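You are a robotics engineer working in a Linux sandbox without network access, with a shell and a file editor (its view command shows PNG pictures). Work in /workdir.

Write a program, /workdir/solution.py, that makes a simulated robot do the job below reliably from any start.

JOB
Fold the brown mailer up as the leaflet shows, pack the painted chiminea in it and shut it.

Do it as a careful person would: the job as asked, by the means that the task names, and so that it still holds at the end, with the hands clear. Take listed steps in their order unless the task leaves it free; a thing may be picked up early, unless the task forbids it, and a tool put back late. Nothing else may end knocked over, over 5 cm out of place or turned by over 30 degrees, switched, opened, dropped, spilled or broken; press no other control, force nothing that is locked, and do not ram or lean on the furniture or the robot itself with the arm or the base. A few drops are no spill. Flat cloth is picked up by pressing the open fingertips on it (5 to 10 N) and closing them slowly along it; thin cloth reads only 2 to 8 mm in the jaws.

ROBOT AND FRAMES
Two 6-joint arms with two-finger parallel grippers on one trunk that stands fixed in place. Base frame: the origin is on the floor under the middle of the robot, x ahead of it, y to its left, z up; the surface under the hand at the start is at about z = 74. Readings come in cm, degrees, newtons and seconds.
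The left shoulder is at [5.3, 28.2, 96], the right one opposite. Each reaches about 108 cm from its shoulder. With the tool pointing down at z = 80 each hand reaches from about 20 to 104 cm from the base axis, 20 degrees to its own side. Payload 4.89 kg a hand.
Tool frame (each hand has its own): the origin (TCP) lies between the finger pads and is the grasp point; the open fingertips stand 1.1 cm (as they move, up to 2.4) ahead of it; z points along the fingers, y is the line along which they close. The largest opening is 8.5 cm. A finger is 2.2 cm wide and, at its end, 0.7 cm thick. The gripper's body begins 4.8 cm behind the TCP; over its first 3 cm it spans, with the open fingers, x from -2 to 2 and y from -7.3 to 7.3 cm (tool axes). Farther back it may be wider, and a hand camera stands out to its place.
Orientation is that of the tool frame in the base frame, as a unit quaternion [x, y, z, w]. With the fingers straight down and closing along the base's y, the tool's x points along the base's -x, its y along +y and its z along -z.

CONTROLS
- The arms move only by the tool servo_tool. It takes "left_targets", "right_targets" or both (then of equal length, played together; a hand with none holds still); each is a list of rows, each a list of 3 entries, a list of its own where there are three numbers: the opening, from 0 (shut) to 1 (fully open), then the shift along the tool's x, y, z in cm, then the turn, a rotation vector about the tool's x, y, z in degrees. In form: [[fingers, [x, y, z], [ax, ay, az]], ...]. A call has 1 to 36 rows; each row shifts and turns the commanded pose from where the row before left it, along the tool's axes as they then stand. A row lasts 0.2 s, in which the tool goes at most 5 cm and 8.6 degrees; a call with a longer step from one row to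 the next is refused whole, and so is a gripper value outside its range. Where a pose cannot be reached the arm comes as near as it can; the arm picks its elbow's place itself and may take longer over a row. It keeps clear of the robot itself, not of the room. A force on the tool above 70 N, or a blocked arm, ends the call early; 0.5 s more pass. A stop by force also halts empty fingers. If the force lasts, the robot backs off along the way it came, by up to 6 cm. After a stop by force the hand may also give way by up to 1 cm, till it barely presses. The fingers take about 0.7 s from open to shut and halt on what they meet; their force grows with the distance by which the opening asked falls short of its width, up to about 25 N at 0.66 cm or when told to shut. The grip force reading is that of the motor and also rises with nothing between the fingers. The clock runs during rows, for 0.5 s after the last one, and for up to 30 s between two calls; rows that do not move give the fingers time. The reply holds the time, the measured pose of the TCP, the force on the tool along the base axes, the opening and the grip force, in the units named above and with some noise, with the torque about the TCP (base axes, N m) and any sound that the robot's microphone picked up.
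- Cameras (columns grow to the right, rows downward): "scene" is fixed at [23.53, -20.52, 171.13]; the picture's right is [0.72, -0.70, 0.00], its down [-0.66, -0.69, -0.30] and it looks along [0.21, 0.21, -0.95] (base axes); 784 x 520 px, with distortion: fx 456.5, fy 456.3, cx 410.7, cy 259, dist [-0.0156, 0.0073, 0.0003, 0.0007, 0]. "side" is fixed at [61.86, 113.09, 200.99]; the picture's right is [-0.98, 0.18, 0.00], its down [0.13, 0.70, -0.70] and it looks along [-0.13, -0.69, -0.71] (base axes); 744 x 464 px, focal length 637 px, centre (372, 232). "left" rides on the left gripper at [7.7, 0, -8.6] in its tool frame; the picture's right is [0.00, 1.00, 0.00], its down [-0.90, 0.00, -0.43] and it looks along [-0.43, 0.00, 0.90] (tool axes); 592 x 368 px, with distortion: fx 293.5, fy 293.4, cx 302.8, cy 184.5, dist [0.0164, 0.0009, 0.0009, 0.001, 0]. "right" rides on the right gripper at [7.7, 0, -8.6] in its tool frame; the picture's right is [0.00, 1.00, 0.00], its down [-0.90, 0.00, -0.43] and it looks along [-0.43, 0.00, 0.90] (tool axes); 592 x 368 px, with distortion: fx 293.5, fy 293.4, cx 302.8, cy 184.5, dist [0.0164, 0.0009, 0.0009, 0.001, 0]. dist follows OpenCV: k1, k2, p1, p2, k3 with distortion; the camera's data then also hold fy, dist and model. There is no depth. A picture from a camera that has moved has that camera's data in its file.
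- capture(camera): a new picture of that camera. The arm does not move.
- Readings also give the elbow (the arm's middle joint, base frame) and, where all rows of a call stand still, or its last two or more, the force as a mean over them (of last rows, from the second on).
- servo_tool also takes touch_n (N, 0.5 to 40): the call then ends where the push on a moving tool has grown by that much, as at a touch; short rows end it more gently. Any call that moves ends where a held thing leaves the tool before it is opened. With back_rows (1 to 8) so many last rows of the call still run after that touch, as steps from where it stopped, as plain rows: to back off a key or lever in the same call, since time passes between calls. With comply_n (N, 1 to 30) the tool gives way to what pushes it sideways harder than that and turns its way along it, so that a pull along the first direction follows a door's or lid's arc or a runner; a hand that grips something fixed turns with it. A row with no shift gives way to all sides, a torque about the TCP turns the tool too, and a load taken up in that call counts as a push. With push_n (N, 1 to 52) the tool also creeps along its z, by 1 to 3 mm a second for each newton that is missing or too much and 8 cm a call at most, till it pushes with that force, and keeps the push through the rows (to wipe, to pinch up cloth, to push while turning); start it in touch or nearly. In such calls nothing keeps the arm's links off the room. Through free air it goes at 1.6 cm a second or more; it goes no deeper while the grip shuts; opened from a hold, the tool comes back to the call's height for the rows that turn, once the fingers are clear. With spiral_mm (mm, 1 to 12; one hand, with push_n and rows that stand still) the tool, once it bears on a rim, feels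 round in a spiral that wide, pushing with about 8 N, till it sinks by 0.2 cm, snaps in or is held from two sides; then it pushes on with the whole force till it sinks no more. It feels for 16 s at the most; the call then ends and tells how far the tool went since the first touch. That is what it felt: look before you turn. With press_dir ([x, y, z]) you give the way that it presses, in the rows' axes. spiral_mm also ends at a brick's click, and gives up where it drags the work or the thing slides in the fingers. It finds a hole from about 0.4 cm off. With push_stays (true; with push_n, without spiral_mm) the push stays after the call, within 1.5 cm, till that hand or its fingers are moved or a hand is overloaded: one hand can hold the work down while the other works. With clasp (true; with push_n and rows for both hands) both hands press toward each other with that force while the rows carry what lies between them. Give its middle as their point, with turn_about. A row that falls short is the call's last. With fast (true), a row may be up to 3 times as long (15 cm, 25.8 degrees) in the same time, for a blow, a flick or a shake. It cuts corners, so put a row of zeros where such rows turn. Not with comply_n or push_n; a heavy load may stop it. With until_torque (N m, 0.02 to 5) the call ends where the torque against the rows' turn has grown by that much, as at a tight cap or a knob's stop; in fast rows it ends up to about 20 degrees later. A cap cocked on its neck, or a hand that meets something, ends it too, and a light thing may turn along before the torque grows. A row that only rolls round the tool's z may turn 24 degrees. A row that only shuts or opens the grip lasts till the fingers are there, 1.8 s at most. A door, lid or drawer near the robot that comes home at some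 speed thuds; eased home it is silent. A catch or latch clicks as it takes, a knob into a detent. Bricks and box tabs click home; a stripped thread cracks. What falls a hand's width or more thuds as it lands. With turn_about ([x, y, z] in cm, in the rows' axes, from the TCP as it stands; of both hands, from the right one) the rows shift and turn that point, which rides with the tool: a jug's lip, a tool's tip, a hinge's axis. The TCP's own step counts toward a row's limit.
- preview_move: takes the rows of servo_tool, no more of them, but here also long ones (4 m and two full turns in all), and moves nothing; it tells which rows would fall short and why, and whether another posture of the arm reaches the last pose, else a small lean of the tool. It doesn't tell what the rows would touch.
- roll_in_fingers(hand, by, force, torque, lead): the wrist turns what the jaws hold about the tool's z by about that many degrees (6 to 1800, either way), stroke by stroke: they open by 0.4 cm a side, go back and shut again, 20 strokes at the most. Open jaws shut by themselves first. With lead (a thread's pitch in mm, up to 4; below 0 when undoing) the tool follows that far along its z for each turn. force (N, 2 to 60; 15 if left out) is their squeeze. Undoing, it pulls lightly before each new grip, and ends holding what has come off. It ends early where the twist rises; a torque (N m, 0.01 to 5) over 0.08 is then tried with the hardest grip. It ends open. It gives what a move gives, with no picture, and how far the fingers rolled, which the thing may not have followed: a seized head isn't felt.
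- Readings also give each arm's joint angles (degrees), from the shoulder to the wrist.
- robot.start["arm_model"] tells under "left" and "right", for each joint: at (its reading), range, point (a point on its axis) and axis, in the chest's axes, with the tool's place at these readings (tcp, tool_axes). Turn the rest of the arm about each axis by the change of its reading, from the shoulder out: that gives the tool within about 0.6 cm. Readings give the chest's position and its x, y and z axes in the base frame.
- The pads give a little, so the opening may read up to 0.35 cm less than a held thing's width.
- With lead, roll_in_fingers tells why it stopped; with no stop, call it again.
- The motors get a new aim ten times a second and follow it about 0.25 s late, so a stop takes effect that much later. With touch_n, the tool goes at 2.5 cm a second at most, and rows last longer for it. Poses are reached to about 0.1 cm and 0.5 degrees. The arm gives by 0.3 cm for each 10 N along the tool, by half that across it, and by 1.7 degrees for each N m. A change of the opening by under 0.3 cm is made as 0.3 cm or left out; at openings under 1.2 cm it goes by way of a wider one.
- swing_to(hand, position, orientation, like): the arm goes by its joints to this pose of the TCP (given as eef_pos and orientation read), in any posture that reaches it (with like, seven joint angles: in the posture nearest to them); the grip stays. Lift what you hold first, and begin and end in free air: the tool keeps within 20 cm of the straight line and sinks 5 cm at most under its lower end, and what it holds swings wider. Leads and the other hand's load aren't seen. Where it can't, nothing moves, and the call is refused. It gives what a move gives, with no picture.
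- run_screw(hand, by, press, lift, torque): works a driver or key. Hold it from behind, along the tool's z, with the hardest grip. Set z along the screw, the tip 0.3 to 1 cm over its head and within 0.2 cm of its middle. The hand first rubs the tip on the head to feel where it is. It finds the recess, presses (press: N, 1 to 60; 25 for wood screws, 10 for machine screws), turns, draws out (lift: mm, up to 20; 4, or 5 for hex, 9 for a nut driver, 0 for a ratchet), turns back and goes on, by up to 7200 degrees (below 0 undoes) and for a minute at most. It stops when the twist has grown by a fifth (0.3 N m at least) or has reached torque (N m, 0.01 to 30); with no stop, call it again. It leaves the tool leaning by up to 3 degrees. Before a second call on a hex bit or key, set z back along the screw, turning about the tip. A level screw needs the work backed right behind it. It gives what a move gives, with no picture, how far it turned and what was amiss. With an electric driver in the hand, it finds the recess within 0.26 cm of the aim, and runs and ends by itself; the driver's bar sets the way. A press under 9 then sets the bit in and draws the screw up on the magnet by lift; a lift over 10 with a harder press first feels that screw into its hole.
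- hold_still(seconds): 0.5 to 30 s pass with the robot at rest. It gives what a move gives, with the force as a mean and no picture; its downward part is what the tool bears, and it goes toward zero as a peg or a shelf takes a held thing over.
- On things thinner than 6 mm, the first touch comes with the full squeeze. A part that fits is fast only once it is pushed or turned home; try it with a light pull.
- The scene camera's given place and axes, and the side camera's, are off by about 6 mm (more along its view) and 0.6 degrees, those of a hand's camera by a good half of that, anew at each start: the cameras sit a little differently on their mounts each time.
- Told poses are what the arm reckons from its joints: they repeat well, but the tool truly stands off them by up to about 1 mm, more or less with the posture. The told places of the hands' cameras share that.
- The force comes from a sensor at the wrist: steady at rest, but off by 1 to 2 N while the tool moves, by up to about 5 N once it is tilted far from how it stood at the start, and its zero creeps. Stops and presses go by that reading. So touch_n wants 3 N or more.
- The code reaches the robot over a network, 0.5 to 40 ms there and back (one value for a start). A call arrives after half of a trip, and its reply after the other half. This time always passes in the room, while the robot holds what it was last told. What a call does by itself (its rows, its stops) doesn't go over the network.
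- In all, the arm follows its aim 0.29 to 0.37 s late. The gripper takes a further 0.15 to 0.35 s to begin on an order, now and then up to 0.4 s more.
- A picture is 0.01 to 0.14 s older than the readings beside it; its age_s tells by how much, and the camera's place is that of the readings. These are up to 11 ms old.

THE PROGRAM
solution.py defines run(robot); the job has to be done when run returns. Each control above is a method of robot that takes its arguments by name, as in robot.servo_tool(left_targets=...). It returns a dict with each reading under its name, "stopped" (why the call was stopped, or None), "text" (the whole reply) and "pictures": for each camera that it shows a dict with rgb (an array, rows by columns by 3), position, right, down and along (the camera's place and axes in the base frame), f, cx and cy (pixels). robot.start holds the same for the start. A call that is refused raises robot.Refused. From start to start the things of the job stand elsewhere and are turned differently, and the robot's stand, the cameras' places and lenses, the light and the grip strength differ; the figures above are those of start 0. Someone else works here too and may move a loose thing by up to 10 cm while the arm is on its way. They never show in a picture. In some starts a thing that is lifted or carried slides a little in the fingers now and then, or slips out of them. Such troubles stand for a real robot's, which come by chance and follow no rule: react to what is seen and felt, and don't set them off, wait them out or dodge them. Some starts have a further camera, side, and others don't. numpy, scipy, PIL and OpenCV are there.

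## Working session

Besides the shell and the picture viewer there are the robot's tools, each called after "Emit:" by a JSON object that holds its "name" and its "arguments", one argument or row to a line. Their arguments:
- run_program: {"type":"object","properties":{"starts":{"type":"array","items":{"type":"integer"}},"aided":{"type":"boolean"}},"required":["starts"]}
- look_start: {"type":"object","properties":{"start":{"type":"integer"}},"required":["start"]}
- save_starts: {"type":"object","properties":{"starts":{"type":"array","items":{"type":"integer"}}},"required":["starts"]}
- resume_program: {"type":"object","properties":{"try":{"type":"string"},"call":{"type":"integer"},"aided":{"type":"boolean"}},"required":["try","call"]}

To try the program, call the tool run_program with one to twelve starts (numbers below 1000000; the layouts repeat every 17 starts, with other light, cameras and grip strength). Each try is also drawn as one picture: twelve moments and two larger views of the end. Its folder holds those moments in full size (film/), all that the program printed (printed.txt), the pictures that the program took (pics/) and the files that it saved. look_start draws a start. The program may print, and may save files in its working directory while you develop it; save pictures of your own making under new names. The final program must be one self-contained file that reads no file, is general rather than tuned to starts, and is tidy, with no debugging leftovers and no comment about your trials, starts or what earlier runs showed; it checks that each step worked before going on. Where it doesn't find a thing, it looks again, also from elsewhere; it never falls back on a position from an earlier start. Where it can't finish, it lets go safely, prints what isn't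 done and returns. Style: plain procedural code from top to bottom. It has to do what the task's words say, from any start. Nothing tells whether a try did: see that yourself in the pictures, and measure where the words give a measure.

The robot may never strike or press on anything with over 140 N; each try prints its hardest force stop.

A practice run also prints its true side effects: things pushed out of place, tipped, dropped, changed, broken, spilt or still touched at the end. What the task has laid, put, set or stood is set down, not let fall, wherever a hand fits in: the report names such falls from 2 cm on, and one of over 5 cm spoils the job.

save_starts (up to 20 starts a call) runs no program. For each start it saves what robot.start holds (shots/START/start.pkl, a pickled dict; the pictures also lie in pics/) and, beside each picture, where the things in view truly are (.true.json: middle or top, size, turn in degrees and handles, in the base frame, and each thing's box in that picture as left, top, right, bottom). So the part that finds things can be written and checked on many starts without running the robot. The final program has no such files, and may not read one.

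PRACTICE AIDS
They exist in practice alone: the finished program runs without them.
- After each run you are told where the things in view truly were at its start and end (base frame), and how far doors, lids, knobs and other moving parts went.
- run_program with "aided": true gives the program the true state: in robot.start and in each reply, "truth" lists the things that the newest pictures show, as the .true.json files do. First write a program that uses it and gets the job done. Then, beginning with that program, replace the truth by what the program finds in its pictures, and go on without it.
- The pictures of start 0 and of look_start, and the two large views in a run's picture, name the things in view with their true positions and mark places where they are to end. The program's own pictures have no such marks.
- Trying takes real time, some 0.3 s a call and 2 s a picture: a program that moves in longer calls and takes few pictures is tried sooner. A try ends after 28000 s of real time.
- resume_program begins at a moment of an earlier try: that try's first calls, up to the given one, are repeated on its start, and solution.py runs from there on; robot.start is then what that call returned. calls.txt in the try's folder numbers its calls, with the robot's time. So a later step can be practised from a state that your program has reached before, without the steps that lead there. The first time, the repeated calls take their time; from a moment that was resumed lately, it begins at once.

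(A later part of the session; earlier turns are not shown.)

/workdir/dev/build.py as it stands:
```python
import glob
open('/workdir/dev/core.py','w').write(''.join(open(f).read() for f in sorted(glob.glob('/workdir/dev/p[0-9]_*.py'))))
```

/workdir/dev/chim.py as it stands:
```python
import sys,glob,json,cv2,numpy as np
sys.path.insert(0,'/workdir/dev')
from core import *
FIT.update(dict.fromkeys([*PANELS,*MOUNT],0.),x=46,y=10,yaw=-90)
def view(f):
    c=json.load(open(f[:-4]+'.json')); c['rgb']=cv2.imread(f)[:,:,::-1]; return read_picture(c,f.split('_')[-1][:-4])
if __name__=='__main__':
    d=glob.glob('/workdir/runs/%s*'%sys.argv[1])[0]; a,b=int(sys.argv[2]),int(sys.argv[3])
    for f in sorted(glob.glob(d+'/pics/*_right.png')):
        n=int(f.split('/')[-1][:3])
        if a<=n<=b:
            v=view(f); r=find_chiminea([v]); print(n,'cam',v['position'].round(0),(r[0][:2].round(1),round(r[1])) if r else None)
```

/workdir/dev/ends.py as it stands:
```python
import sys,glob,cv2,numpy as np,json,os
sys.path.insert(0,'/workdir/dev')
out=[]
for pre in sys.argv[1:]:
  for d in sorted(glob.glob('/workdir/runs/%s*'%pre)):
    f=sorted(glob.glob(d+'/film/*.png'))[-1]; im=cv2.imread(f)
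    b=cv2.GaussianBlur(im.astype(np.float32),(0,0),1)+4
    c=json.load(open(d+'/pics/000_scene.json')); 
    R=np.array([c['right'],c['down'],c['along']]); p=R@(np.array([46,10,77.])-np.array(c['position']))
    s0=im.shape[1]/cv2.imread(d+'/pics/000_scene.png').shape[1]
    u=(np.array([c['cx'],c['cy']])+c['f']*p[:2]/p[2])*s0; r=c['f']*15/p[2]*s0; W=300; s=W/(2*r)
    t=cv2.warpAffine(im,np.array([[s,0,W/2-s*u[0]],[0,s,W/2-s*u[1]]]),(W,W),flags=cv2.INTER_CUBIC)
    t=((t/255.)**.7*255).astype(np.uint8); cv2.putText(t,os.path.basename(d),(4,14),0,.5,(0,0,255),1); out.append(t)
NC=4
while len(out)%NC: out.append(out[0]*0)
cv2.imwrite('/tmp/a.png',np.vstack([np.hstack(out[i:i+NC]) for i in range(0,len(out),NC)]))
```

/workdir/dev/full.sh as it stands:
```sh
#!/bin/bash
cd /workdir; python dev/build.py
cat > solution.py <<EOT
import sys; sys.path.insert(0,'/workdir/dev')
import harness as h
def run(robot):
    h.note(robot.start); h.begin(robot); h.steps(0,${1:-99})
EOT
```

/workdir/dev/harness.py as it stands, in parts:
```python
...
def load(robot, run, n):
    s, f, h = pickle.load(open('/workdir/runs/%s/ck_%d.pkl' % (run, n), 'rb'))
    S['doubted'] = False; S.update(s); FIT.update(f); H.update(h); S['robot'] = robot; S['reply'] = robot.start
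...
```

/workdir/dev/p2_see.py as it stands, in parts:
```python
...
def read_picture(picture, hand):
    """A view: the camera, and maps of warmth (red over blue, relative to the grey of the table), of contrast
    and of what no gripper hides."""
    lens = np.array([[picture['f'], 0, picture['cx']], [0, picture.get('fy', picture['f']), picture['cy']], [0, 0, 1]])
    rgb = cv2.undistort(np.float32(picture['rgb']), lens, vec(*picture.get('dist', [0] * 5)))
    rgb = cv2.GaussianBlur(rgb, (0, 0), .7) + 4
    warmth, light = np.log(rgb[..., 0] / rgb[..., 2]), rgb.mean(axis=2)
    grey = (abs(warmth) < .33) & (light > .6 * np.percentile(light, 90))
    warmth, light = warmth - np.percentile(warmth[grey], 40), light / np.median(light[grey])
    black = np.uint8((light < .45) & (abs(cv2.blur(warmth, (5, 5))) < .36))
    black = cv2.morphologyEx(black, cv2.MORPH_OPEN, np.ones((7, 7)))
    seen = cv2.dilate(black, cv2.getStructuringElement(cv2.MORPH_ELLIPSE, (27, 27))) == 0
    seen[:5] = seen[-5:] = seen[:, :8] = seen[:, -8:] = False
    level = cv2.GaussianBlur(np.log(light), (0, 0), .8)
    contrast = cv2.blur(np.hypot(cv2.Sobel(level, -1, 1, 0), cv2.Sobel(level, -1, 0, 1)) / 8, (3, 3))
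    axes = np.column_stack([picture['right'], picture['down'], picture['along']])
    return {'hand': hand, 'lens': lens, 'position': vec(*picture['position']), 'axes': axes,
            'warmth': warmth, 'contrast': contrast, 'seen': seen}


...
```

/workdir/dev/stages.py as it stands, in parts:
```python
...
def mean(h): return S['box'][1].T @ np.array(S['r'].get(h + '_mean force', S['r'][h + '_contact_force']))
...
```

```bash
cd /workdir && cat > /tmp/cast.py <<'E'
import glob,cv2,numpy as np
rows=[]
for d in sorted(glob.glob('/workdir/runs/07[1-3]*')+glob.glob('/workdir/runs/08[56]*')):
    res={}
    for f in sorted(glob.glob(d+'/pics/*_right.png')+glob.glob(d+'/pics/*_left.png')):
        if '/000_' in f: continue
        rgb=cv2.GaussianBlur(np.float32(cv2.imread(f)[:,:,::-1]),(0,0),.7)+4
        w,l=np.log(rgb[...,0]/rgb[...,2]),rgb.mean(2); g=(abs(w)<.33)&(l>.6*np.percentile(l,90))
        res.setdefault(f.split('_')[-1][:-4],[]).append((np.percentile(w[g],40) if g.any() else 9,g.mean(),np.median(l[g]) if g.any() else 0))
    s=d[-7:]
    for k,v in sorted(res.items()):
        v=np.array(v); s+='  %s cast %.2f..%.2f grey>=%.3f light %.0f..%.0f'%(k,v[:,0].min(),v[:,0].max(),v[:,1].min(),v[:,2].min(),v[:,2].max())
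    print(s)
E
python /tmp/cast.py
```

```text
start34  right cast 0.10..0.12 grey>=0.290 light 119..158
start35  right cast 0.06..0.10 grey>=0.346 light 117..149
start36  right cast 0.03..0.06 grey>=0.346 light 112..148
start37  right cast 0.07..0.10 grey>=0.344 light 105..140
start38  right cast 0.04..0.08 grey>=0.350 light 129..160
start39  right cast 0.07..0.10 grey>=0.369 light 142..181
start40  right cast 0.11..0.14 grey>=0.361 light 128..167
start41  right cast -0.05..-0.01 grey>=0.360 light 118..149
start42  right cast 0.14..0.17 grey>=0.352 light 125..155
start43  right cast 0.06..0.10 grey>=0.401 light 118..149
start44  right cast 0.09..0.15 grey>=0.363 light 102..131
start45  right cast 0.06..0.09 grey>=0.348 light 91..122
start46  left cast 0.02..0.04 grey>=0.079 light 106..136  right cast 0.07..0.15 grey>=0.161 light 98..143
start47  left cast 0.00..0.06 grey>=0.233 light 120..142  right cast 0.00..0.07 grey>=0.220 light 89..132
start48  left cast 0.14..0.16 grey>=0.078 light 123..155  right cast 0.08..0.12 grey>=0.161 light 106..154
start49  left cast 0.05..0.08 grey>=0.217 light 92..139  right cast 0.10..0.15 grey>=0.168 light 91..126
start50  left cast -0.06..0.14 grey>=0.156 light 139..190  right cast -0.11..0.01 grey>=0.263 light 91..144
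start56  left cast 0.06..0.08 grey>=0.158 light 124..162  right cast 0.03..0.08 grey>=0.205 light 115..147
start51  left cast 0.01..0.10 grey>=0.175 light 127..154  right cast 0.02..0.10 grey>=0.145 light 83..119
start52  left cast 0.08..0.20 grey>=0.154 light 103..139  right cast 0.08..0.14 grey>=0.149 light 85..143
start53  left cast 0.11..0.14 grey>=0.169 light 109..151  right cast 0.06..0.15 grey>=0.229 light 115..174
start54  left cast 0.04..0.08 grey>=0.073 light 131..166  right cast 0.10..0.14 grey>=0.167 light 94..139
start55  left cast 0.14..0.17 grey>=0.208 light 146..165  right cast 0.20..0.24 grey>=0.158 light 113..148
start57  left cast 0.03..0.05 grey>=0.167 light 116..137  right cast 0.06..0.10 grey>=0.225 light 122..160
start58  left cast 0.14..0.24 grey>=0.154 light 115..159  right cast 0.19..0.23 grey>=0.111 light 105..152
start59  left cast 0.12..0.17 grey>=0.074 light 109..163  right cast 0.05..0.10 grey>=0.167 light 111..160
start60  left cast -0.05..0.02 grey>=0.213 light 136..161  right cast -0.02..0.06 grey>=0.218 light 84..124
start61  left cast 0.20..0.22 grey>=0.117 light 167..199  right cast 0.20..0.26 grey>=0.111 light 82..133
start62  left cast 0.11..0.14 grey>=0.184 light 161..174  right cast 0.13..0.17 grey>=0.160 light 111..154
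```

Emit:
{"name": "save_starts", "arguments": {
  "starts": [1000,1001,1002,1003,1004,1005,1006,1007,1008,1009,1010,1011,1012,1013,1014,1015,1016,1017,1018,1019]
}}

```text
shots/1000: start.pkl, pics/000_scene.true.json, pics/000_right.true.json, pics/000_left.true.json, pics/000_side.true.json
shots/1001: start.pkl, pics/000_scene.true.json, pics/000_right.true.json, pics/000_left.true.json, pics/000_side.true.json
shots/1002: start.pkl, pics/000_scene.true.json, pics/000_right.true.json, pics/000_left.true.json, pics/000_side.true.json
shots/1003: start.pkl, pics/000_scene.true.json, pics/000_right.true.json, pics/000_left.true.json, pics/000_side.true.json
shots/1004: start.pkl, pics/000_scene.true.json, pics/000_right.true.json, pics/000_left.true.json, pics/000_side.true.json
shots/1005: start.pkl, pics/000_scene.true.json, pics/000_right.true.json, pics/000_left.true.json, pics/000_side.true.json
shots/1006: start.pkl, pics/000_scene.true.json, pics/000_right.true.json, pics/000_left.true.json, pics/000_side.true.json
shots/1007: start.pkl, pics/000_scene.true.json, pics/000_right.true.json, pics/000_left.true.json, pics/000_side.true.json
shots/1008: start.pkl, pics/000_scene.true.json, pics/000_right.true.json, pics/000_left.true.json, pics/000_side.true.json
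shots/1009: start.pkl, pics/000_scene.true.json, pics/000_right.true.json, pics/000_left.true.json, pics/000_side.true.json
shots/1010: start.pkl, pics/000_scene.true.json, pics/000_right.true.json, pics/000_left.true.json, pics/000_side.true.json
shots/1011: start.pkl, pics/000_scene.true.json, pics/000_right.true.json, pics/000_left.true.json, pics/000_side.true.json
shots/1012: start.pkl, pics/000_scene.true.json, pics/000_right.true.json, pics/000_left.true.json, pics/000_side.true.json
shots/1013: start.pkl, pics/000_scene.true.json, pics/000_right.true.json, pics/000_left.true.json, pics/000_side.true.json
shots/1014: start.pkl, pics/000_scene.true.json, pics/000_right.true.json, pics/000_left.true.json, pics/000_side.true.json
shots/1015: start.pkl, pics/000_scene.true.json, pics/000_right.true.json, pics/000_left.true.json, pics/000_side.true.json
shots/1016: start.pkl, pics/000_scene.true.json, pics/000_right.true.json, pics/000_left.true.json, pics/000_side.true.json
shots/1017: start.pkl, pics/000_scene.true.json, pics/000_right.true.json, pics/000_left.true.json, pics/000_side.true.json
shots/1018: start.pkl, pics/000_scene.true.json, pics/000_right.true.json, pics/000_left.true.json, pics/000_side.true.json
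shots/1019: start.pkl, pics/000_scene.true.json, pics/000_right.true.json, pics/000_left.true.json, pics/000_side.true.json
```

```bash
cd /workdir && cat > /tmp/cast2.py <<'E'
import glob,cv2,numpy as np
def est(f):
    rgb=cv2.GaussianBlur(np.float32(cv2.imread(f)[:,:,::-1]),(0,0),.7)+4
    w,l=np.log(rgb[...,0]/rgb[...,2]),rgb.mean(2); b=l>.6*np.percentile(l,90); g=(abs(w)<.33)&b
    p=b&(w>-.4); g2=p&(w<np.percentile(w[p],5)+.28)
    return np.percentile(w[g],40),np.percentile(w[g2],40),np.median(l[g]),np.median(l[g2])
print('start pics', np.sort([est(f)[1] for f in glob.glob('/workdir/shots/*/pics/000_right.png')]).round(2))
D=[]
for f in sorted(glob.glob('/workdir/runs/08[56]*/pics/*_right.png')+glob.glob('/workdir/runs/08[56]*/pics/*_left.png')+glob.glob('/workdir/runs/073*/pics/*_right.png')+glob.glob('/workdir/runs/073*/pics/*_left.png')):
    if '/000_' in f: continue
    a,b,c,d=est(f); D.append((b-a,d/c-1))
    if abs(a-b)>.015 or abs(d/c-1)>.04: print(f[14:],round(a,3),round(b,3),round(c),round(d))
print(len(D),np.abs(D).mean(0))
E
python /tmp/cast2.py
```

```text
start pics [-0.05 -0.01  0.02  0.03  0.03  0.04  0.04  0.05  0.05  0.05  0.07  0.07
  0.07  0.08  0.08  0.09  0.1   0.1   0.1   0.1   0.11  0.11  0.11  0.11
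  0.12  0.13  0.14  0.15  0.15  0.16  0.17  0.17  0.19  0.19  0.19  0.2
  0.23]
073_start46/pics/043_left.png 0.039 0.017 136 146
073_start48/pics/026_left.png 0.165 0.209 149 144
073_start50/pics/089_right.png 0.014 -0.048 104 96
073_start50/pics/161_right.png 0.014 -0.013 91 87
085_start51/pics/043_left.png 0.099 0.076 154 161
086_start55/pics/121_right.png 0.224 0.246 117 102
086_start58/pics/108_right.png 0.219 0.233 129 118
086_start61/pics/043_left.png 0.205 0.224 199 190
086_start61/pics/130_right.png 0.205 -0.312 104 95
086_start61/pics/135_right.png 0.225 0.236 99 86
086_start61/pics/192_right.png 0.201 -0.311 115 103
086_start61/pics/197_right.png 0.251 0.272 82 70
086_start62/pics/112_right.png 0.162 0.177 111 97
1053 [0.00184839 0.00360296]
```

```bash
cd /workdir && cat > /tmp/cast3.py <<'E'
import glob,cv2,numpy as np
fs=[f for f in sorted(glob.glob('/workdir/runs/08[56]*/pics/*_right.png')) if '/000_' not in f][::3]
casts=(-.2,-.15,-.1,.25,.3,.35,.4); wins=((-.33,.33),(-.28,.38),(-.25,.42))
E=np.zeros((len(fs),len(casts),len(wins))); card=[]
for n,f in enumerate(fs):
    rgb=cv2.GaussianBlur(np.float32(cv2.imread(f)[:,:,::-1]),(0,0),.7)+4
    w,l=np.log(rgb[...,0]/rgb[...,2]),rgb.mean(2); b=l>.6*np.percentile(l,90); w=w[b]; w=w-np.percentile(w[abs(w)<.33],40)
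    if (w>.3).mean()>.05: card.append(np.percentile(w[w>.3],[5,50]))
    for i,c in enumerate(casts):
        for j,(lo,hi) in enumerate(wins):
            g=(w+c>lo)&(w+c<hi); E[n,i,j]=np.percentile(w[g],40)
print('card', np.min(card,0), np.median(card,0))
for i,c in enumerate(casts): print(c, [ '%.3f..%.3f'%(E[:,i,j].min(),E[:,i,j].max()) for j in range(len(wins))])
E
python /tmp/cast3.py
```

```text
Traceback (most recent call last):
  File "/tmp/cast3.py", line 11, in <module>
    g=(w+c>lo)&(w+c<hi); E[n,i,j]=np.percentile(w[g],40)
                                  ~~~~~~~~~~~~~^^^^^^^^^
IndexError: index -1 is out of bounds for axis 0 with size 0
```

```bash
cd /workdir && sed -i 's/E\[n,i,j\]=np.percentile(w\[g\],40)/E[n,i,j]=np.percentile(w[g],40) if g.any() else 9/' /tmp/cast3.py && python /tmp/cast3.py
```

```text
card [0.30760034 0.37160355] [0.34470098 0.44979304]
-0.2 ['0.000..0.412', '0.000..0.412', '0.000..0.413']
-0.15 ['0.000..0.409', '0.000..0.412', '0.000..0.412']
-0.1 ['0.000..0.332', '0.000..0.409', '0.000..0.412']
0.25 ['-0.046..-0.000', '-0.037..0.002', '-0.023..0.004']
0.3 ['-0.076..-0.002', '-0.046..-0.000', '-0.039..0.001']
0.35 ['-0.516..-0.022', '-0.076..-0.002', '-0.060..-0.000']
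0.4 ['-0.705..9.000', '-0.516..-0.022', '-0.078..-0.002']
```

```bash
cd /workdir && sed -i "s#if '/000_' not in f\]\[::3\]#if '/000_' not in f and __import__('json').load(open(f[:-4]+'.json'))['position'][2]>103][::2]#" /tmp/cast3.py && python /tmp/cast3.py
```

```text
card [0.30529422 0.3549754 ] [0.34293955 0.45369911]
-0.2 ['0.000..0.083', '0.000..0.084', '0.001..0.086']
-0.15 ['0.000..0.076', '0.000..0.083', '0.000..0.084']
-0.1 ['0.000..0.013', '0.000..0.076', '0.000..0.083']
0.25 ['-0.036..-0.000', '-0.017..0.002', '-0.006..0.004']
0.3 ['-0.040..-0.003', '-0.036..-0.000', '-0.023..0.001']
0.35 ['-0.517..-0.023', '-0.040..-0.003', '-0.037..-0.000']
0.4 ['-0.714..9.000', '-0.517..-0.023', '-0.041..-0.004']
```

```bash
cd /workdir && python - <<'E'
def rep(f, a, b):
    s = open(f).read(); assert s.count(a) == 1, (a, s.count(a)); open(f, 'w').write(s.replace(a, b))
rep('dev/p2_see.py', """    grey = (abs(warmth) < .33) & (light > .6 * np.percentile(light, 90))
    warmth, light = warmth - np.percentile(warmth[grey], 40), light / np.median(light[grey])
""", """    cast = .05
    for spread in (.33, .22):
        grey = (abs(warmth - cast) < spread) & (light > .6 * np.percentile(light, 90))
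        if not grey.any():
            raise RuntimeError('the picture shows nothing of the table')
        cast = np.percentile(warmth[grey], 40)
    warmth, light = warmth - cast, light / np.median(light[grey])
""")
E
python dev/build.py; cat > /tmp/cast2.py <<'E'
import glob,cv2,json,numpy as np
def est(f):
    rgb=cv2.GaussianBlur(np.float32(cv2.imread(f)[:,:,::-1]),(0,0),.7)+4
    w,l=np.log(rgb[...,0]/rgb[...,2]),rgb.mean(2); b=l>.6*np.percentile(l,90); g=(abs(w)<.33)&b
    c=.05
    for s in (.33,.22):
        g2=(abs(w-c)<s)&b; c=np.percentile(w[g2],40)
    return np.percentile(w[g],40),c,np.median(l[g]),np.median(l[g2])
D=[]
for f in sorted(sum([glob.glob('/workdir/runs/%s*/pics/*_%s.png'%(r,h)) for r in ('08[56]','073','072') for h in ('left','right')],[])):
    if '/000_' in f: continue
    a,b,c,d=est(f); D.append((b-a,d/c-1))
    if abs(a-b)>.02 or abs(d/c-1)>.04: print(f[14:],round(a,3),round(b,3),round(c),round(d),round(json.load(open(f[:-4]+'.json'))['position'][2]))
print(len(D),np.abs(D).mean(0))
E
python /tmp/cast2.py
```

```text
073_start46/pics/043_left.png 0.039 0.018 136 146 88
073_start46/pics/180_right.png 0.093 0.088 99 104 87
073_start46/pics/282_right.png 0.091 0.087 106 110 87
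073_start48/pics/026_left.png 0.165 0.21 149 144 88
073_start50/pics/089_right.png 0.014 0.333 104 108 92
073_start50/pics/104_right.png -0.048 0.19 96 104 88
073_start50/pics/161_right.png 0.014 -0.013 91 87 92
086_start55/pics/121_right.png 0.224 0.245 117 102 89
086_start58/pics/108_right.png 0.219 0.232 129 119 88
086_start61/pics/043_left.png 0.205 0.226 199 191 88
086_start61/pics/135_right.png 0.225 0.236 99 86 89
086_start61/pics/197_right.png 0.251 0.272 82 70 92
086_start62/pics/112_right.png 0.162 0.177 111 97 88
1326 [0.00113904 0.00314403]
```

```bash
cd /workdir && python - <<'E'
def rep(f, a, b):
    s = open(f).read(); assert s.count(a) == 1, (a, s.count(a)); open(f, 'w').write(s.replace(a, b))
rep('dev/p2_see.py', """    cast = .05
    for spread in (.33, .22):
        grey = (abs(warmth - cast) < spread) & (light > .6 * np.percentile(light, 90))
        if not grey.any():
            raise RuntimeError('the picture shows nothing of the table')
        cast = np.percentile(warmth[grey], 40)
    warmth, light = warmth - cast, light / np.median(light[grey])
""", """    grey = (abs(warmth) < .33) & (light > .6 * np.percentile(light, 90))
    if not grey.any():
        raise RuntimeError('the picture shows nothing of the table')
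    warmth, light = warmth - np.percentile(warmth[grey], 40), light / np.median(light[grey])
""")
E
python dev/build.py; diff dev/core.py solution.py; dev/full.sh; cat dev/sumr.py
```

```text
305,306d304
<     if not grey.any():
<         raise RuntimeError('the picture shows nothing of the table')
# sumr.py RUN : per start, anomalies and worst errors from dev.txt
import sys,glob,re,numpy as np
for d in sorted(glob.glob('/workdir/runs/%s*'%sys.argv[1])):
    L=open(d+'/dev.txt').read().split('\n'); E=[];sh=[];F=[];out=[];steps=[]
    for l in L:
        m=re.search(r'^(\d+) t=(\d+) (.*?) \(.*sh(\S+) err \[(.*?)\] (\S+) (.*)Fmax (\d+)',l)
        if m:
            E.append([float(x) for x in m[5].split()]+[float(m[6])]); sh.append(float(m[4])); F.append(int(m[8]))
            bad=[k+'='+a+'/'+b for k,a,b in re.findall(r'(\w+)=(-?\d+)/(-?\d+)',m[7]) if abs(int(a)-int(b))>(8 if k[0] in 'FBLT' and len(k)==1 else 15)]
            if m[3] in steps and 'slide' not in m[3]: bad.append('REPEAT')
            steps.append(m[3])
            if bad or sh[-1]<.85 or max(map(abs,E[-1][:2]))>.3 or F[-1]>48: out.append('  %s %s sh%s err%s F%s %s'%(m[1],m[3],m[4],E[-1],m[8],' '.join(bad)))
        elif l.startswith('>>') or ('#' in l and 'left the tool' not in l and 'heard: click' not in l): out.append(l[:200])
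        elif 'moved' in l and 'mailer' not in l and 'chiminea' not in l: out.append(l[:200])
        elif 'mount' in l: be=l.split()[-1]
    E=np.array(E); print(d.split('/')[-1],'edge',be,'mean err',E.mean(0).round(2),'max',abs(E).max(0),'min share',min(sh),'Fmax',max(F),'steps',len(steps)); print(*out,sep='\n') if out else 0
```

```bash
cd /workdir && cp dev/core.py solution.py && cp dev/core.py old/core_087.py
```

```text
(no output)
```

Emit:
{"name": "run_program", "arguments": {
  "starts": [63,64,65,66,67,73]
}}

```text
start 63: the program ran to its end; ended at 933 s after 399 calls; force stops 0; side effects: none; picture: runs/088_start63/film.png
truly, at the start (base frame, cm): brown mailer middle [50.0, 1.9, 74.1], turned -38.0 degrees; painted chiminea middle [70.1, -6.1, 75.3], turned 8.0 degrees; brown mailer inside top [50.2, 2.2, 74.3], turned -38.0 degrees; brown mailer tuck flap middle [63.9, 19.5, 74.1], turned to -0.0 degrees (shut 90.0, open 0.0); brown mailer lid middle [59.4, 13.8, 74.1], turned to -0.0 degrees (shut 90.0, open 0.0); brown mailer left lid wing middle [52.4, 19.5, 74.1], turned to 0.0 degrees (shut 90.0, open 0.0); brown mailer right front ear middle [53.3, -10.4, 74.1], turned to -0.0 degrees (shut 90.0, open 0.0); brown mailer right lid wing middle [66.6, 8.3, 74.1], turned to 0.0 degrees (shut 90.0, open 0.0); brown mailer back wall middle [54.8, 7.9, 74.1], turned to -0.0 degrees (shut 90.0, open 0.0); brown mailer right wall top middle [60.8, -6.7, 74.1], turned to -0.0 degrees (shut 90.0, open 0.0); brown mailer right inner wall middle [63.0, -8.4, 74.1], turned to 0.0 degrees (shut 90.0, open 0.0); brown mailer right outer wall middle [58.5, -4.9, 74.1], turned to -0.0 degrees (shut 90.0, open 0.0); mailer leaflet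 middle [89.2, 29.9, 87.3], turned -90.0 degrees; cap block middle [45.0, -33.0, 75.5], turned -90.0 degrees; brown mailer left back ear middle [46.6, 14.1, 74.1], turned to 0.0 degrees (shut 90.0, open 0.0); brown mailer front wall middle [45.2, -4.2, 74.1], turned to 0.0 degrees (shut 90.0, open 0.0)
truly, at the end (base frame, cm): brown mailer middle [45.9, 10.0, 74.1], turned -89.0 degrees; painted chiminea middle [44.4, 10.0, 75.6], turned 5.0 degrees; brown mailer inside top [46.3, 10.0, 74.3], turned -89.0 degrees; cap block middle [45.0, -33.0, 75.5], turned -90.0 degrees; brown mailer right wall top middle [46.0, 2.0, 79.2], turned to 90.7 degrees (shut 90.0, open 0.0); spacer block middle [45.0, -39.0, 75.8], turned -90.0 degrees; brown mailer right outer wall middle [46.0, 1.6, 76.7], turned to 89.4 degrees (shut 90.0, open 0.0); brown mailer right front ear middle [43.1, 1.9, 76.6], turned to 89.4 degrees (shut 90.0, open 0.0); brown mailer right inner wall middle [46.0, 2.3, 76.8], turned to 88.5 degrees (shut 90.0, open 0.0); brown mailer right lid wing middle [46.1, 2.9, 77.2], turned to 93.9 degrees (shut 90.0, open 0.0); brown mailer right back ear middle [48.9, 2.0, 76.5], turned to 89.4 degrees (shut 90.0, open 0.0); idle roller middle [56.1, -38.5, 76.2], turned -179.0 degrees; brown mailer left wall top middle [45.8, 18.0, 79.2], turned to 92.5 degrees (shut 90.0, open 0.0); bearing block middle [45.0, -45.0, 75.5], turned -90.0 degrees; roller rest middle [59.5, -38.5, 74.6], turned -90.0 degrees; brown mailer left outer wall middle [45.8, 18.3, 76.7], turned to 89.5 degrees (shut 90.0, open 0.0)
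truly, parts that move: brown mailer tuck flap turns from 90 (shut) to 0 (open) degrees: -0 at the start, -37.4 to 108.7 on the way, 87.9 at the end; brown mailer lid turns from 90 (shut) to 0 (open) degrees: -0 at the start, -46 to 91.5 on the way, 91.5 at the end; brown mailer left lid wing turns from 90 (shut) to 0 (open) degrees: 0 at the start, 0 to 164.4 on the way, 92.7 at the end; brown mailer right front ear turns from 90 (shut) to 0 (open) degrees: -0 at the start, -75.6 to 172 on the way, 89.4 at the end; brown mailer right lid wing turns from 90 (shut) to 0 (open) degrees: 0 at the start, -10.2 to 166.7 on the way, 93.9 at the end; brown mailer back wall turns from 90 (shut) to 0 (open) degrees: -0 at the start, -0 to 162.8 on the way, 91 at the end; brown mailer right wall top turns from 90 (shut) to 0 (open) degrees: -0 at the start, -0 to 92.9 on the way, 90.7 at the end; brown mailer right inner wall turns from 90 (shut) to 0 (open) degrees: 0 at the start, 0 to 138.4 on the way, 88.5 at the end
The mailer is folded, packed and shut.

start 64: the program ran to its end; ended at 1002 s after 425 calls; force stops 0; side effects: none; picture: runs/088_start64/film.png
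truly, at the start (base frame, cm): brown mailer middle [36.2, 4.5, 74.1], turned 4.0 degrees; painted chiminea middle [52.4, -17.1, 75.3], turned 9.0 degrees; brown mailer inside top [36.1, 4.9, 74.3], turned 4.0 degrees; mailer leaflet middle [72.5, 14.4, 87.3], turned -93.0 degrees; drive roller middle [48.1, -44.5, 76.2], turned 179.0 degrees; roller rest middle [44.5, -43.5, 74.6], turned -90.0 degrees; idle roller middle [41.1, -43.5, 76.2], turned -179.0 degrees; brown mailer right lid wing middle [44.2, 20.4, 74.1], turned to 0.0 degrees (shut 90.0, open 0.0); rolling mill leaflet middle [69.9, -65.0, 87.3], turned -90.0 degrees; brown mailer right back ear middle [45.8, 12.7, 74.1], turned to 0.0 degrees (shut 90.0, open 0.0); brown mailer right inner wall middle [52.7, 5.6, 74.1], turned to -0.0 degrees (shut 90.0, open 0.0); brown mailer right wall top middle [49.9, 5.4, 74.1], turned to -0.0 degrees (shut 90.0, open 0.0); cap block middle [30.0, -38.0, 75.5], turned -90.0 degrees; brown mailer right outer wall middle [47.0, 5.2, 74.1], turned to -0.0 degrees (shut 90.0, open 0.0); spacer block middle [30.0, -44.0, 75.8], turned -90.0 degrees; brown mailer tuck flap middle [34.7, 26.8, 74.1], turned to -0.0 degrees (shut 90.0, open 0.0)
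truly, at the end (base frame, cm): brown mailer middle [46.2, 10.1, 74.1], turned -91.0 degrees; painted chiminea middle [44.9, 10.1, 75.6], turned 2.0 degrees; brown mailer inside top [46.6, 10.1, 74.3], turned -91.0 degrees; brown mailer right wall top middle [46.1, 2.0, 79.3], turned to 89.0 degrees (shut 90.0, open 0.0); brown mailer right outer wall middle [46.1, 1.7, 76.7], turned to 89.4 degrees (shut 90.0, open 0.0); brown mailer right front ear middle [43.1, 2.1, 76.6], turned to 89.4 degrees (shut 90.0, open 0.0); brown mailer right inner wall middle [46.1, 2.4, 76.8], turned to 90.2 degrees (shut 90.0, open 0.0); brown mailer right lid wing middle [46.1, 3.1, 77.2], turned to 95.7 degrees (shut 90.0, open 0.0); cap block middle [30.0, -38.0, 75.5], turned -90.0 degrees; brown mailer right back ear middle [49.0, 2.0, 76.5], turned to 89.4 degrees (shut 90.0, open 0.0); idle roller middle [41.1, -43.5, 76.2], turned -179.0 degrees; drive roller middle [48.1, -44.5, 76.2], turned 179.0 degrees; roller rest middle [44.5, -43.5, 74.6], turned -90.0 degrees; brown mailer left wall top middle [46.3, 18.1, 79.2], turned to 91.1 degrees (shut 90.0, open 0.0); spacer block middle [30.0, -44.0, 75.8], turned -90.0 degrees; brown mailer left outer wall middle [46.3, 18.4, 76.7], turned to 89.4 degrees (shut 90.0, open 0.0)
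truly, parts that move: brown mailer right lid wing turns from 90 (shut) to 0 (open) degrees: 0 at the start, -11 to 169.5 on the way, 95.7 at the end; brown mailer right back ear turns from 90 (shut) to 0 (open) degrees: 0 at the start, -78.6 to 167.4 on the way, 89.4 at the end; brown mailer right inner wall turns from 90 (shut) to 0 (open) degrees: -0 at the start, -0 to 138.7 on the way, 90.2 at the end; brown mailer right wall top turns from 90 (shut) to 0 (open) degrees: -0 at the start, -0 to 91.4 on the way, 89 at the end; brown mailer right outer wall turns from 90 (shut) to 0 (open) degrees: -0 at the start, -0.2 to 90.6 on the way, 89.4 at the end; brown mailer tuck flap turns from 90 (shut) to 0 (open) degrees: -0 at the start, -36.6 to 118.5 on the way, 88 at the end; brown mailer lid turns from 90 (shut) to 0 (open) degrees: -0 at the start, -45.3 to 91.5 on the way, 91.5 at the end; brown mailer left lid wing turns from 90 (shut) to 0 (open) degrees: 0 at the start, 0 to 162.9 on the way, 92 at the end
The mailer is folded, packed and shut.

start 65: the program ran to its end; ended at 925 s after 386 calls; force stops 0; side effects: none; picture: runs/088_start65/film.png
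truly, at the start (base frame, cm): brown mailer middle [54.4, 8.4, 74.1], turned 30.0 degrees; painted chiminea middle [63.7, -22.2, 75.3], turned 67.0 degrees; brown mailer inside top [54.2, 8.7, 74.3], turned 30.0 degrees; mailer leaflet middle [87.6, 24.6, 87.3], turned -88.0 degrees; brown mailer right inner wall middle [68.8, 16.7, 74.1], turned to 0.0 degrees (shut 90.0, open 0.0); brown mailer right wall top middle [66.3, 15.3, 74.1], turned to -0.0 degrees (shut 90.0, open 0.0); brown mailer right back ear middle [59.5, 20.0, 74.1], turned to 0.0 degrees (shut 90.0, open 0.0); brown mailer right outer wall middle [63.8, 13.8, 74.1], turned to -0.0 degrees (shut 90.0, open 0.0); drive roller middle [63.1, -44.5, 76.2], turned 179.0 degrees; brown mailer right lid wing middle [54.5, 26.2, 74.1], turned to 0.0 degrees (shut 90.0, open 0.0); brown mailer right front ear middle [67.0, 7.0, 74.1], turned to -0.0 degrees (shut 90.0, open 0.0); idle roller middle [56.1, -43.5, 76.2], turned -179.0 degrees; roller rest middle [59.5, -43.5, 74.6], turned -90.0 degrees; brown mailer back wall middle [50.5, 15.1, 74.1], turned to -0.0 degrees (shut 90.0, open 0.0); brown mailer lid middle [46.8, 21.6, 74.1], turned to -0.0 degrees (shut 90.0, open 0.0); brown mailer front wall middle [58.2, 1.8, 74.1], turned to 0.0 degrees (shut 90.0, open 0.0)
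truly, at the end (base frame, cm): brown mailer middle [46.0, 10.0, 74.1], turned -90.0 degrees; painted chiminea middle [44.5, 10.1, 75.6], turned -179.0 degrees; brown mailer inside top [46.4, 10.0, 74.3], turned -90.0 degrees; cap block middle [45.0, -38.0, 75.5], turned -90.0 degrees; brown mailer right wall top middle [46.1, 2.0, 79.3], turned to 90.3 degrees (shut 90.0, open 0.0); brown mailer right outer wall middle [46.1, 1.6, 76.7], turned to 89.4 degrees (shut 90.0, open 0.0); brown mailer right front ear middle [43.1, 2.0, 76.6], turned to 89.4 degrees (shut 90.0, open 0.0); brown mailer right inner wall middle [46.1, 2.4, 76.8], turned to 88.9 degrees (shut 90.0, open 0.0); brown mailer right lid wing middle [46.1, 2.9, 77.2], turned to 93.2 degrees (shut 90.0, open 0.0); brown mailer right back ear middle [49.0, 2.0, 76.5], turned to 89.4 degrees (shut 90.0, open 0.0); spacer block middle [45.0, -44.0, 75.8], turned -90.0 degrees; brown mailer left wall top middle [45.9, 18.0, 79.2], turned to 91.9 degrees (shut 90.0, open 0.0); brown mailer left outer wall middle [45.9, 18.4, 76.7], turned to 89.5 degrees (shut 90.0, open 0.0); idle roller middle [56.1, -43.5, 76.2], turned -179.0 degrees; brown mailer left front ear middle [43.0, 18.0, 76.6], turned to 89.7 degrees (shut 90.0, open 0.0); brown mailer left inner wall middle [46.0, 17.6, 76.8], turned to 87.3 degrees (shut 90.0, open 0.0)
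truly, parts that move: brown mailer right inner wall turns from 90 (shut) to 0 (open) degrees: 0 at the start, 0 to 139.8 on the way, 88.9 at the end; brown mailer right wall top turns from 90 (shut) to 0 (open) degrees: -0 at the start, -0.3 to 92.8 on the way, 90.3 at the end; brown mailer right back ear turns from 90 (shut) to 0 (open) degrees: 0 at the start, -78.8 to 163.9 on the way, 89.4 at the end; brown mailer right outer wall turns from 90 (shut) to 0 (open) degrees: -0 at the start, -0.2 to 90.6 on the way, 89.4 at the end; brown mailer right lid wing turns from 90 (shut) to 0 (open) degrees: 0 at the start, -9.4 to 165.4 on the way, 93.2 at the end; brown mailer right front ear turns from 90 (shut) to 0 (open) degrees: -0 at the start, -76.6 to 169.8 on the way, 89.4 at the end; brown mailer back wall turns from 90 (shut) to 0 (open) degrees: -0 at the start, -0.2 to 163.1 on the way, 91.1 at the end; brown mailer lid turns from 90 (shut) to 0 (open) degrees: -0 at the start, -46.1 to 91.5 on the way, 91.5 at the end
The mailer is folded, packed and shut.

start 66: the program ran to its end; ended at 962 s after 400 calls; force stops 0; side effects: none; picture: runs/088_start66/film.png
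truly, at the start (base frame, cm): brown mailer middle [41.5, 6.8, 74.1], turned -158.0 degrees; painted chiminea middle [54.7, -22.8, 75.3], turned -36.0 degrees; brown mailer inside top [41.7, 6.4, 74.3], turned -158.0 degrees; drive roller middle [53.1, -54.5, 76.2], turned 179.0 degrees; brown mailer left front ear middle [48.2, 17.6, 74.1], turned to -0.0 degrees (shut 90.0, open 0.0); brown mailer left wall top middle [54.3, 11.9, 74.1], turned to -0.0 degrees (shut 90.0, open 0.0); brown mailer left inner wall middle [56.9, 12.9, 74.1], turned to -0.0 degrees (shut 90.0, open 0.0); brown mailer left outer wall middle [51.6, 10.8, 74.1], turned to -0.0 degrees (shut 90.0, open 0.0); brown mailer tuck flap middle [49.9, -14.0, 74.1], turned to -0.0 degrees (shut 90.0, open 0.0); roller rest middle [49.5, -53.5, 74.6], turned -90.0 degrees; idle roller middle [46.1, -53.5, 76.2], turned -179.0 degrees; brown mailer left back ear middle [53.8, 3.6, 74.1], turned to 0.0 degrees (shut 90.0, open 0.0); brown mailer front wall middle [38.7, 13.9, 74.1], turned to 0.0 degrees (shut 90.0, open 0.0); brown mailer back wall middle [44.4, -0.4, 74.1], turned to -0.0 degrees (shut 90.0, open 0.0); mailer leaflet middle [77.1, 0.3, 87.3], turned -91.0 degrees; brown mailer lid middle [47.2, -7.4, 74.1], turned to -0.0 degrees (shut 90.0, open 0.0)
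truly, at the end (base frame, cm): brown mailer middle [46.9, 10.3, 74.1], turned -90.0 degrees; painted chiminea middle [46.0, 10.0, 75.6], turned 1.0 degrees; brown mailer inside top [47.3, 10.3, 74.3], turned -90.0 degrees; brown mailer right wall top middle [47.0, 2.3, 79.3], turned to 87.5 degrees (shut 90.0, open 0.0); brown mailer right front ear middle [44.1, 2.3, 76.6], turned to 89.4 degrees (shut 90.0, open 0.0); brown mailer right outer wall middle [47.0, 2.0, 76.7], turned to 89.4 degrees (shut 90.0, open 0.0); brown mailer right inner wall middle [47.0, 2.7, 76.8], turned to 91.7 degrees (shut 90.0, open 0.0); brown mailer right lid wing middle [47.1, 3.3, 77.2], turned to 94.1 degrees (shut 90.0, open 0.0); brown mailer right back ear middle [49.9, 2.3, 76.5], turned to 89.4 degrees (shut 90.0, open 0.0); brown mailer left wall top middle [46.9, 18.3, 79.2], turned to 92.6 degrees (shut 90.0, open 0.0); brown mailer left outer wall middle [46.9, 18.7, 76.7], turned to 89.5 degrees (shut 90.0, open 0.0); brown mailer left front ear middle [43.9, 18.3, 76.6], turned to 89.4 degrees (shut 90.0, open 0.0); brown mailer left inner wall middle [46.9, 18.0, 76.7], turned to 86.6 degrees (shut 90.0, open 0.0); brown mailer left lid wing middle [46.9, 17.4, 77.2], turned to 93.8 degrees (shut 90.0, open 0.0); brown mailer left back ear middle [49.8, 18.4, 76.5], turned to 89.4 degrees (shut 90.0, open 0.0); brown mailer lid middle [47.0, 10.3, 79.0], turned to 91.5 degrees (shut 90.0, open 0.0)
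truly, parts that move: brown mailer left front ear turns from 90 (shut) to 0 (open) degrees: -0 at the start, -77.8 to 166.5 on the way, 89.4 at the end; brown mailer left wall top turns from 90 (shut) to 0 (open) degrees: -0 at the start, -0 to 94.4 on the way, 92.6 at the end; brown mailer left inner wall turns from 90 (shut) to 0 (open) degrees: -0 at the start, -0 to 139.1 on the way, 86.6 at the end; brown mailer left outer wall turns from 90 (shut) to 0 (open) degrees: -0 at the start, -0 to 90.6 on the way, 89.5 at the end; brown mailer tuck flap turns from 90 (shut) to 0 (open) degrees: -0 at the start, -37.2 to 112.8 on the way, 88 at the end; brown mailer left back ear turns from 90 (shut) to 0 (open) degrees: 0 at the start, -78.5 to 168.4 on the way, 89.4 at the end; brown mailer front wall turns from 90 (shut) to 0 (open) degrees: 0 at the start, 0 to 160.6 on the way, 89.6 at the end; brown mailer back wall turns from 90 (shut) to 0 (open) degrees: -0 at the start, -0.1 to 162.5 on the way, 90.9 at the end
The mailer is folded, packed and shut.

start 67: the program ran to its end; ended at 1028 s after 436 calls; force stops 1, the hardest at 70 N; side effects: none; picture: runs/088_start67/film.png
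truly, at the start (base frame, cm): brown mailer middle [30.9, 16.0, 74.1], turned -79.0 degrees; painted chiminea middle [38.6, -10.2, 75.3], turned -70.0 degrees; brown mailer inside top [31.3, 16.1, 74.3], turned -79.0 degrees; brown mailer left lid wing middle [44.3, 27.7, 74.1], turned to 0.0 degrees (shut 90.0, open 0.0); mailer leaflet middle [70.3, 26.6, 87.3], turned -94.0 degrees; brown mailer left back ear middle [36.4, 27.5, 74.1], turned to 0.0 degrees (shut 90.0, open 0.0); brown mailer tuck flap middle [52.9, 20.2, 74.1], turned to -0.0 degrees (shut 90.0, open 0.0); brown mailer right lid wing middle [47.6, 10.0, 74.1], turned to 0.0 degrees (shut 90.0, open 0.0); brown mailer lid middle [45.9, 18.8, 74.1], turned to -0.0 degrees (shut 90.0, open 0.0); brown mailer right inner wall middle [33.9, -0.3, 74.1], turned to 0.0 degrees (shut 90.0, open 0.0); brown mailer right back ear middle [40.2, 7.4, 74.1], turned to 0.0 degrees (shut 90.0, open 0.0); brown mailer left inner wall middle [27.8, 32.3, 74.1], turned to -0.0 degrees (shut 90.0, open 0.0); brown mailer right wall top middle [33.4, 2.5, 74.1], turned to -0.0 degrees (shut 90.0, open 0.0); brown mailer left wall top middle [28.3, 29.6, 74.1], turned to -0.0 degrees (shut 90.0, open 0.0); brown mailer left outer wall middle [28.9, 26.7, 74.1], turned to -0.0 degrees (shut 90.0, open 0.0); brown mailer back wall middle [38.5, 17.5, 74.1], turned to -0.0 degrees (shut 90.0, open 0.0)
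truly, at the end (base frame, cm): brown mailer middle [46.3, 9.9, 74.1], turned -91.0 degrees; painted chiminea middle [45.2, 9.7, 75.6], turned -1.0 degrees; brown mailer inside top [46.7, 9.9, 74.3], turned -91.0 degrees; brown mailer right wall top middle [46.2, 1.9, 79.3], turned to 88.8 degrees (shut 90.0, open 0.0); brown mailer right outer wall middle [46.2, 1.6, 76.7], turned to 89.4 degrees (shut 90.0, open 0.0); brown mailer right front ear middle [43.2, 2.0, 76.6], turned to 89.4 degrees (shut 90.0, open 0.0); cap block middle [30.0, -38.0, 75.5], turned -90.0 degrees; brown mailer right inner wall middle [46.2, 2.3, 76.8], turned to 90.4 degrees (shut 90.0, open 0.0); brown mailer right lid wing middle [46.3, 2.8, 77.2], turned to 92.4 degrees (shut 90.0, open 0.0); brown mailer right back ear middle [49.1, 1.9, 76.5], turned to 89.4 degrees (shut 90.0, open 0.0); idle roller middle [41.1, -43.5, 76.2], turned -179.0 degrees; drive roller middle [48.1, -44.5, 76.2], turned 179.0 degrees; roller rest middle [44.5, -43.5, 74.6], turned -90.0 degrees; brown mailer left wall top middle [46.5, 17.9, 79.2], turned to 90.9 degrees (shut 90.0, open 0.0); spacer block middle [30.0, -44.0, 75.8], turned -90.0 degrees; brown mailer left outer wall middle [46.5, 18.3, 76.7], turned to 89.4 degrees (shut 90.0, open 0.0)
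truly, parts that move: brown mailer left lid wing turns from 90 (shut) to 0 (open) degrees: 0 at the start, 0 to 168.3 on the way, 95.1 at the end; brown mailer left back ear turns from 90 (shut) to 0 (open) degrees: 0 at the start, -78.8 to 167.9 on the way, 89.4 at the end; brown mailer tuck flap turns from 90 (shut) to 0 (open) degrees: -0 at the start, -36.8 to 119.5 on the way, 88.4 at the end; brown mailer right lid wing turns from 90 (shut) to 0 (open) degrees: 0 at the start, -9.7 to 163.9 on the way, 92.4 at the end; brown mailer lid turns from 90 (shut) to 0 (open) degrees: -0 at the start, -45.9 to 91.1 on the way, 91.1 at the end; brown mailer right inner wall turns from 90 (shut) to 0 (open) degrees: 0 at the start, 0 to 139.2 on the way, 90.4 at the end; brown mailer right back ear turns from 90 (shut) to 0 (open) degrees: 0 at the start, -78.8 to 165.7 on the way, 89.4 at the end; brown mailer left inner wall turns from 90 (shut) to 0 (open) degrees: -0 at the start, -0 to 140.8 on the way, 88.3 at the end
While trying to fold the front wall: the mailer no longer seems to lie where it was seen
While pressing the right wall home: the right hand was stopped: stopped in row 3 (left hand): the force on the tool passed its limit at 70 N (the readings are from after the stop); the commanded pose is now the measured one
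The mailer is folded, packed and shut.

start 73: the program ran to its end; ended at 943 s after 398 calls; force stops 0; side effects: none; picture: runs/088_start73/film.png
truly, at the start (base frame, cm): brown mailer middle [47.0, 20.1, 74.1], turned -7.0 degrees; painted chiminea middle [47.9, -3.9, 75.3], turned 119.0 degrees; brown mailer inside top [47.0, 20.5, 74.3], turned -7.0 degrees; brown mailer tuck flap middle [49.9, 42.3, 74.1], turned to -0.0 degrees (shut 90.0, open 0.0); brown mailer lid middle [48.9, 35.2, 74.1], turned to -0.0 degrees (shut 90.0, open 0.0); brown mailer left lid wing middle [40.0, 36.5, 74.1], turned to 0.0 degrees (shut 90.0, open 0.0); brown mailer right lid wing middle [57.9, 34.2, 74.1], turned to 0.0 degrees (shut 90.0, open 0.0); brown mailer back wall middle [48.0, 27.8, 74.1], turned to -0.0 degrees (shut 90.0, open 0.0); brown mailer left back ear middle [37.8, 28.9, 74.1], turned to 0.0 degrees (shut 90.0, open 0.0); brown mailer right back ear middle [58.1, 26.3, 74.1], turned to 0.0 degrees (shut 90.0, open 0.0); brown mailer left outer wall middle [36.2, 21.5, 74.1], turned to -0.0 degrees (shut 90.0, open 0.0); brown mailer left wall top middle [33.3, 21.9, 74.1], turned to -0.0 degrees (shut 90.0, open 0.0); brown mailer right outer wall middle [57.8, 18.7, 74.1], turned to -0.0 degrees (shut 90.0, open 0.0); brown mailer left inner wall middle [30.5, 22.2, 74.1], turned to -0.0 degrees (shut 90.0, open 0.0); drive roller middle [58.1, -34.5, 76.2], turned 179.0 degrees; idle roller middle [51.1, -33.5, 76.2], turned -179.0 degrees
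truly, at the end (base frame, cm): brown mailer middle [46.9, 10.5, 74.1], turned -88.0 degrees; painted chiminea middle [45.6, 10.4, 75.6], turned -179.0 degrees; brown mailer inside top [47.3, 10.6, 74.3], turned -88.0 degrees; cap block middle [40.0, -28.0, 75.5], turned -90.0 degrees; spacer block middle [40.0, -34.0, 75.8], turned -90.0 degrees; idle roller middle [51.1, -33.5, 76.2], turned -179.0 degrees; brown mailer right wall top middle [47.2, 2.5, 79.3], turned to 88.2 degrees (shut 90.0, open 0.0); roller rest middle [54.5, -33.5, 74.6], turned -90.0 degrees; brown mailer right front ear middle [44.2, 2.4, 76.6], turned to 89.4 degrees (shut 90.0, open 0.0); brown mailer right outer wall middle [47.2, 2.2, 76.7], turned to 89.4 degrees (shut 90.0, open 0.0); bearing block middle [40.0, -40.0, 75.5], turned -90.0 degrees; drive roller middle [58.1, -34.5, 76.2], turned 179.0 degrees; brown mailer right inner wall middle [47.2, 2.9, 76.8], turned to 91.0 degrees (shut 90.0, open 0.0); brown mailer right lid wing middle [47.2, 3.5, 77.2], turned to 94.1 degrees (shut 90.0, open 0.0); brown mailer right back ear middle [50.1, 2.7, 76.5], turned to 89.4 degrees (shut 90.0, open 0.0); brown mailer left wall top middle [46.5, 18.6, 79.2], turned to 91.9 degrees (shut 90.0, open 0.0)
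truly, parts that move: brown mailer tuck flap turns from 90 (shut) to 0 (open) degrees: -0 at the start, -37.7 to 113.1 on the way, 88 at the end; brown mailer lid turns from 90 (shut) to 0 (open) degrees: -0 at the start, -45.9 to 91.5 on the way, 91.5 at the end; brown mailer left lid wing turns from 90 (shut) to 0 (open) degrees: 0 at the start, 0 to 167.5 on the way, 94.4 at the end; brown mailer right lid wing turns from 90 (shut) to 0 (open) degrees: 0 at the start, -10.2 to 166.8 on the way, 94.1 at the end; brown mailer back wall turns from 90 (shut) to 0 (open) degrees: -0 at the start, -0.1 to 162.9 on the way, 91.2 at the end; brown mailer left back ear turns from 90 (shut) to 0 (open) degrees: 0 at the start, -78.8 to 168.2 on the way, 89.4 at the end; brown mailer right back ear turns from 90 (shut) to 0 (open) degrees: 0 at the start, -78.8 to 168.4 on the way, 89.4 at the end; brown mailer left outer wall turns from 90 (shut) to 0 (open) degrees: -0 at the start, -0 to 90.6 on the way, 89.4 at the end
The mailer is folded, packed and shut.
```

```bash
cd /workdir; python - <<'E'
for d,(a,b) in (('088_start67',(228,290)),('085_start51',(250,296))):
    L=[l.split() for l in open('/workdir/runs/%s/calls.txt'%d)]
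    print(d,' '.join('%s:%.1f%s'%(L[i][0],float(L[i][1])-float(L[i-1][1]),'c' if L[i][3]=='capture' else '') for i in range(a,b)))
E
grep -n "press_side_wall\|roll_side" runs/076*/log.txt | awk '{print $1,$2,$4,$5}' | head -24 | tr '\n' ';'
```

```text
088_start67 229:1.4 230:1.5 231:1.4 232:1.4 233:1.5 234:2.0 235:1.6 236:1.1 237:1.4 238:1.4 239:1.5 240:1.4 241:1.4 242:1.5 243:1.4 244:2.4 245:2.3 246:1.8 247:2.2 248:4.7 249:3.8 250:1.2 251:1.7 252:1.0 253:2.0 254:1.3 255:1.6 256:1.6 257:1.7 258:2.3 259:1.9 260:2.6 261:2.1 262:1.4 263:2.6 264:1.3 265:1.2 266:1.2 267:1.3 268:1.6 269:1.4 270:1.7 271:2.8 272:4.8 273:3.9 274:0.0c 275:5.4 276:0.1c 277:3.3 278:0.0c 279:3.0 280:2.2 281:2.0 282:2.8 283:2.7 284:1.0 285:1.5 286:1.4 287:1.4 288:1.4 289:1.5 290:2.0
085_start51 251:3.0 252:1.9 253:2.1 254:2.8 255:2.6 256:1.0 257:1.5 258:1.4 259:1.4 260:1.4 261:1.5 262:2.0 263:1.6 264:1.0 265:1.4 266:1.5 267:1.4 268:1.4 269:1.5 270:2.4 271:2.2 272:1.8 273:2.3 274:4.6 275:3.8 276:1.2 277:1.1 278:2.0 279:1.9 280:1.6 281:1.6 282:1.6 283:2.3 284:1.8 285:2.6 286:2.1 287:1.4 288:2.0 289:1.3 290:1.2 291:1.2 292:1.2 293:1.6 294:2.1 295:1.6 296:3.0
10:#251 t=585 go:929 press_side_wall:931;11:#252 t=588 go:929 press_side_wall:932;12:#253 t=590 go:929 press_side_wall:935;13:#254 t=593 go:929 press_side_wall:936;14:#255 t=594 go:929 press_side_wall:937;15:#256 t=596 go:929 press_side_wall:938;16:#257 t=598 go:929 press_side_wall:939;17:#258 t=599 go:929 press_side_wall:941;18:#259 t=600 go:929 press_side_wall:941;19:#260 t=601 go:929 press_side_wall:941;20:#261 t=603 go:929 press_side_wall:944;21:#262 t=604 press_side_wall:945 run:15;
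```

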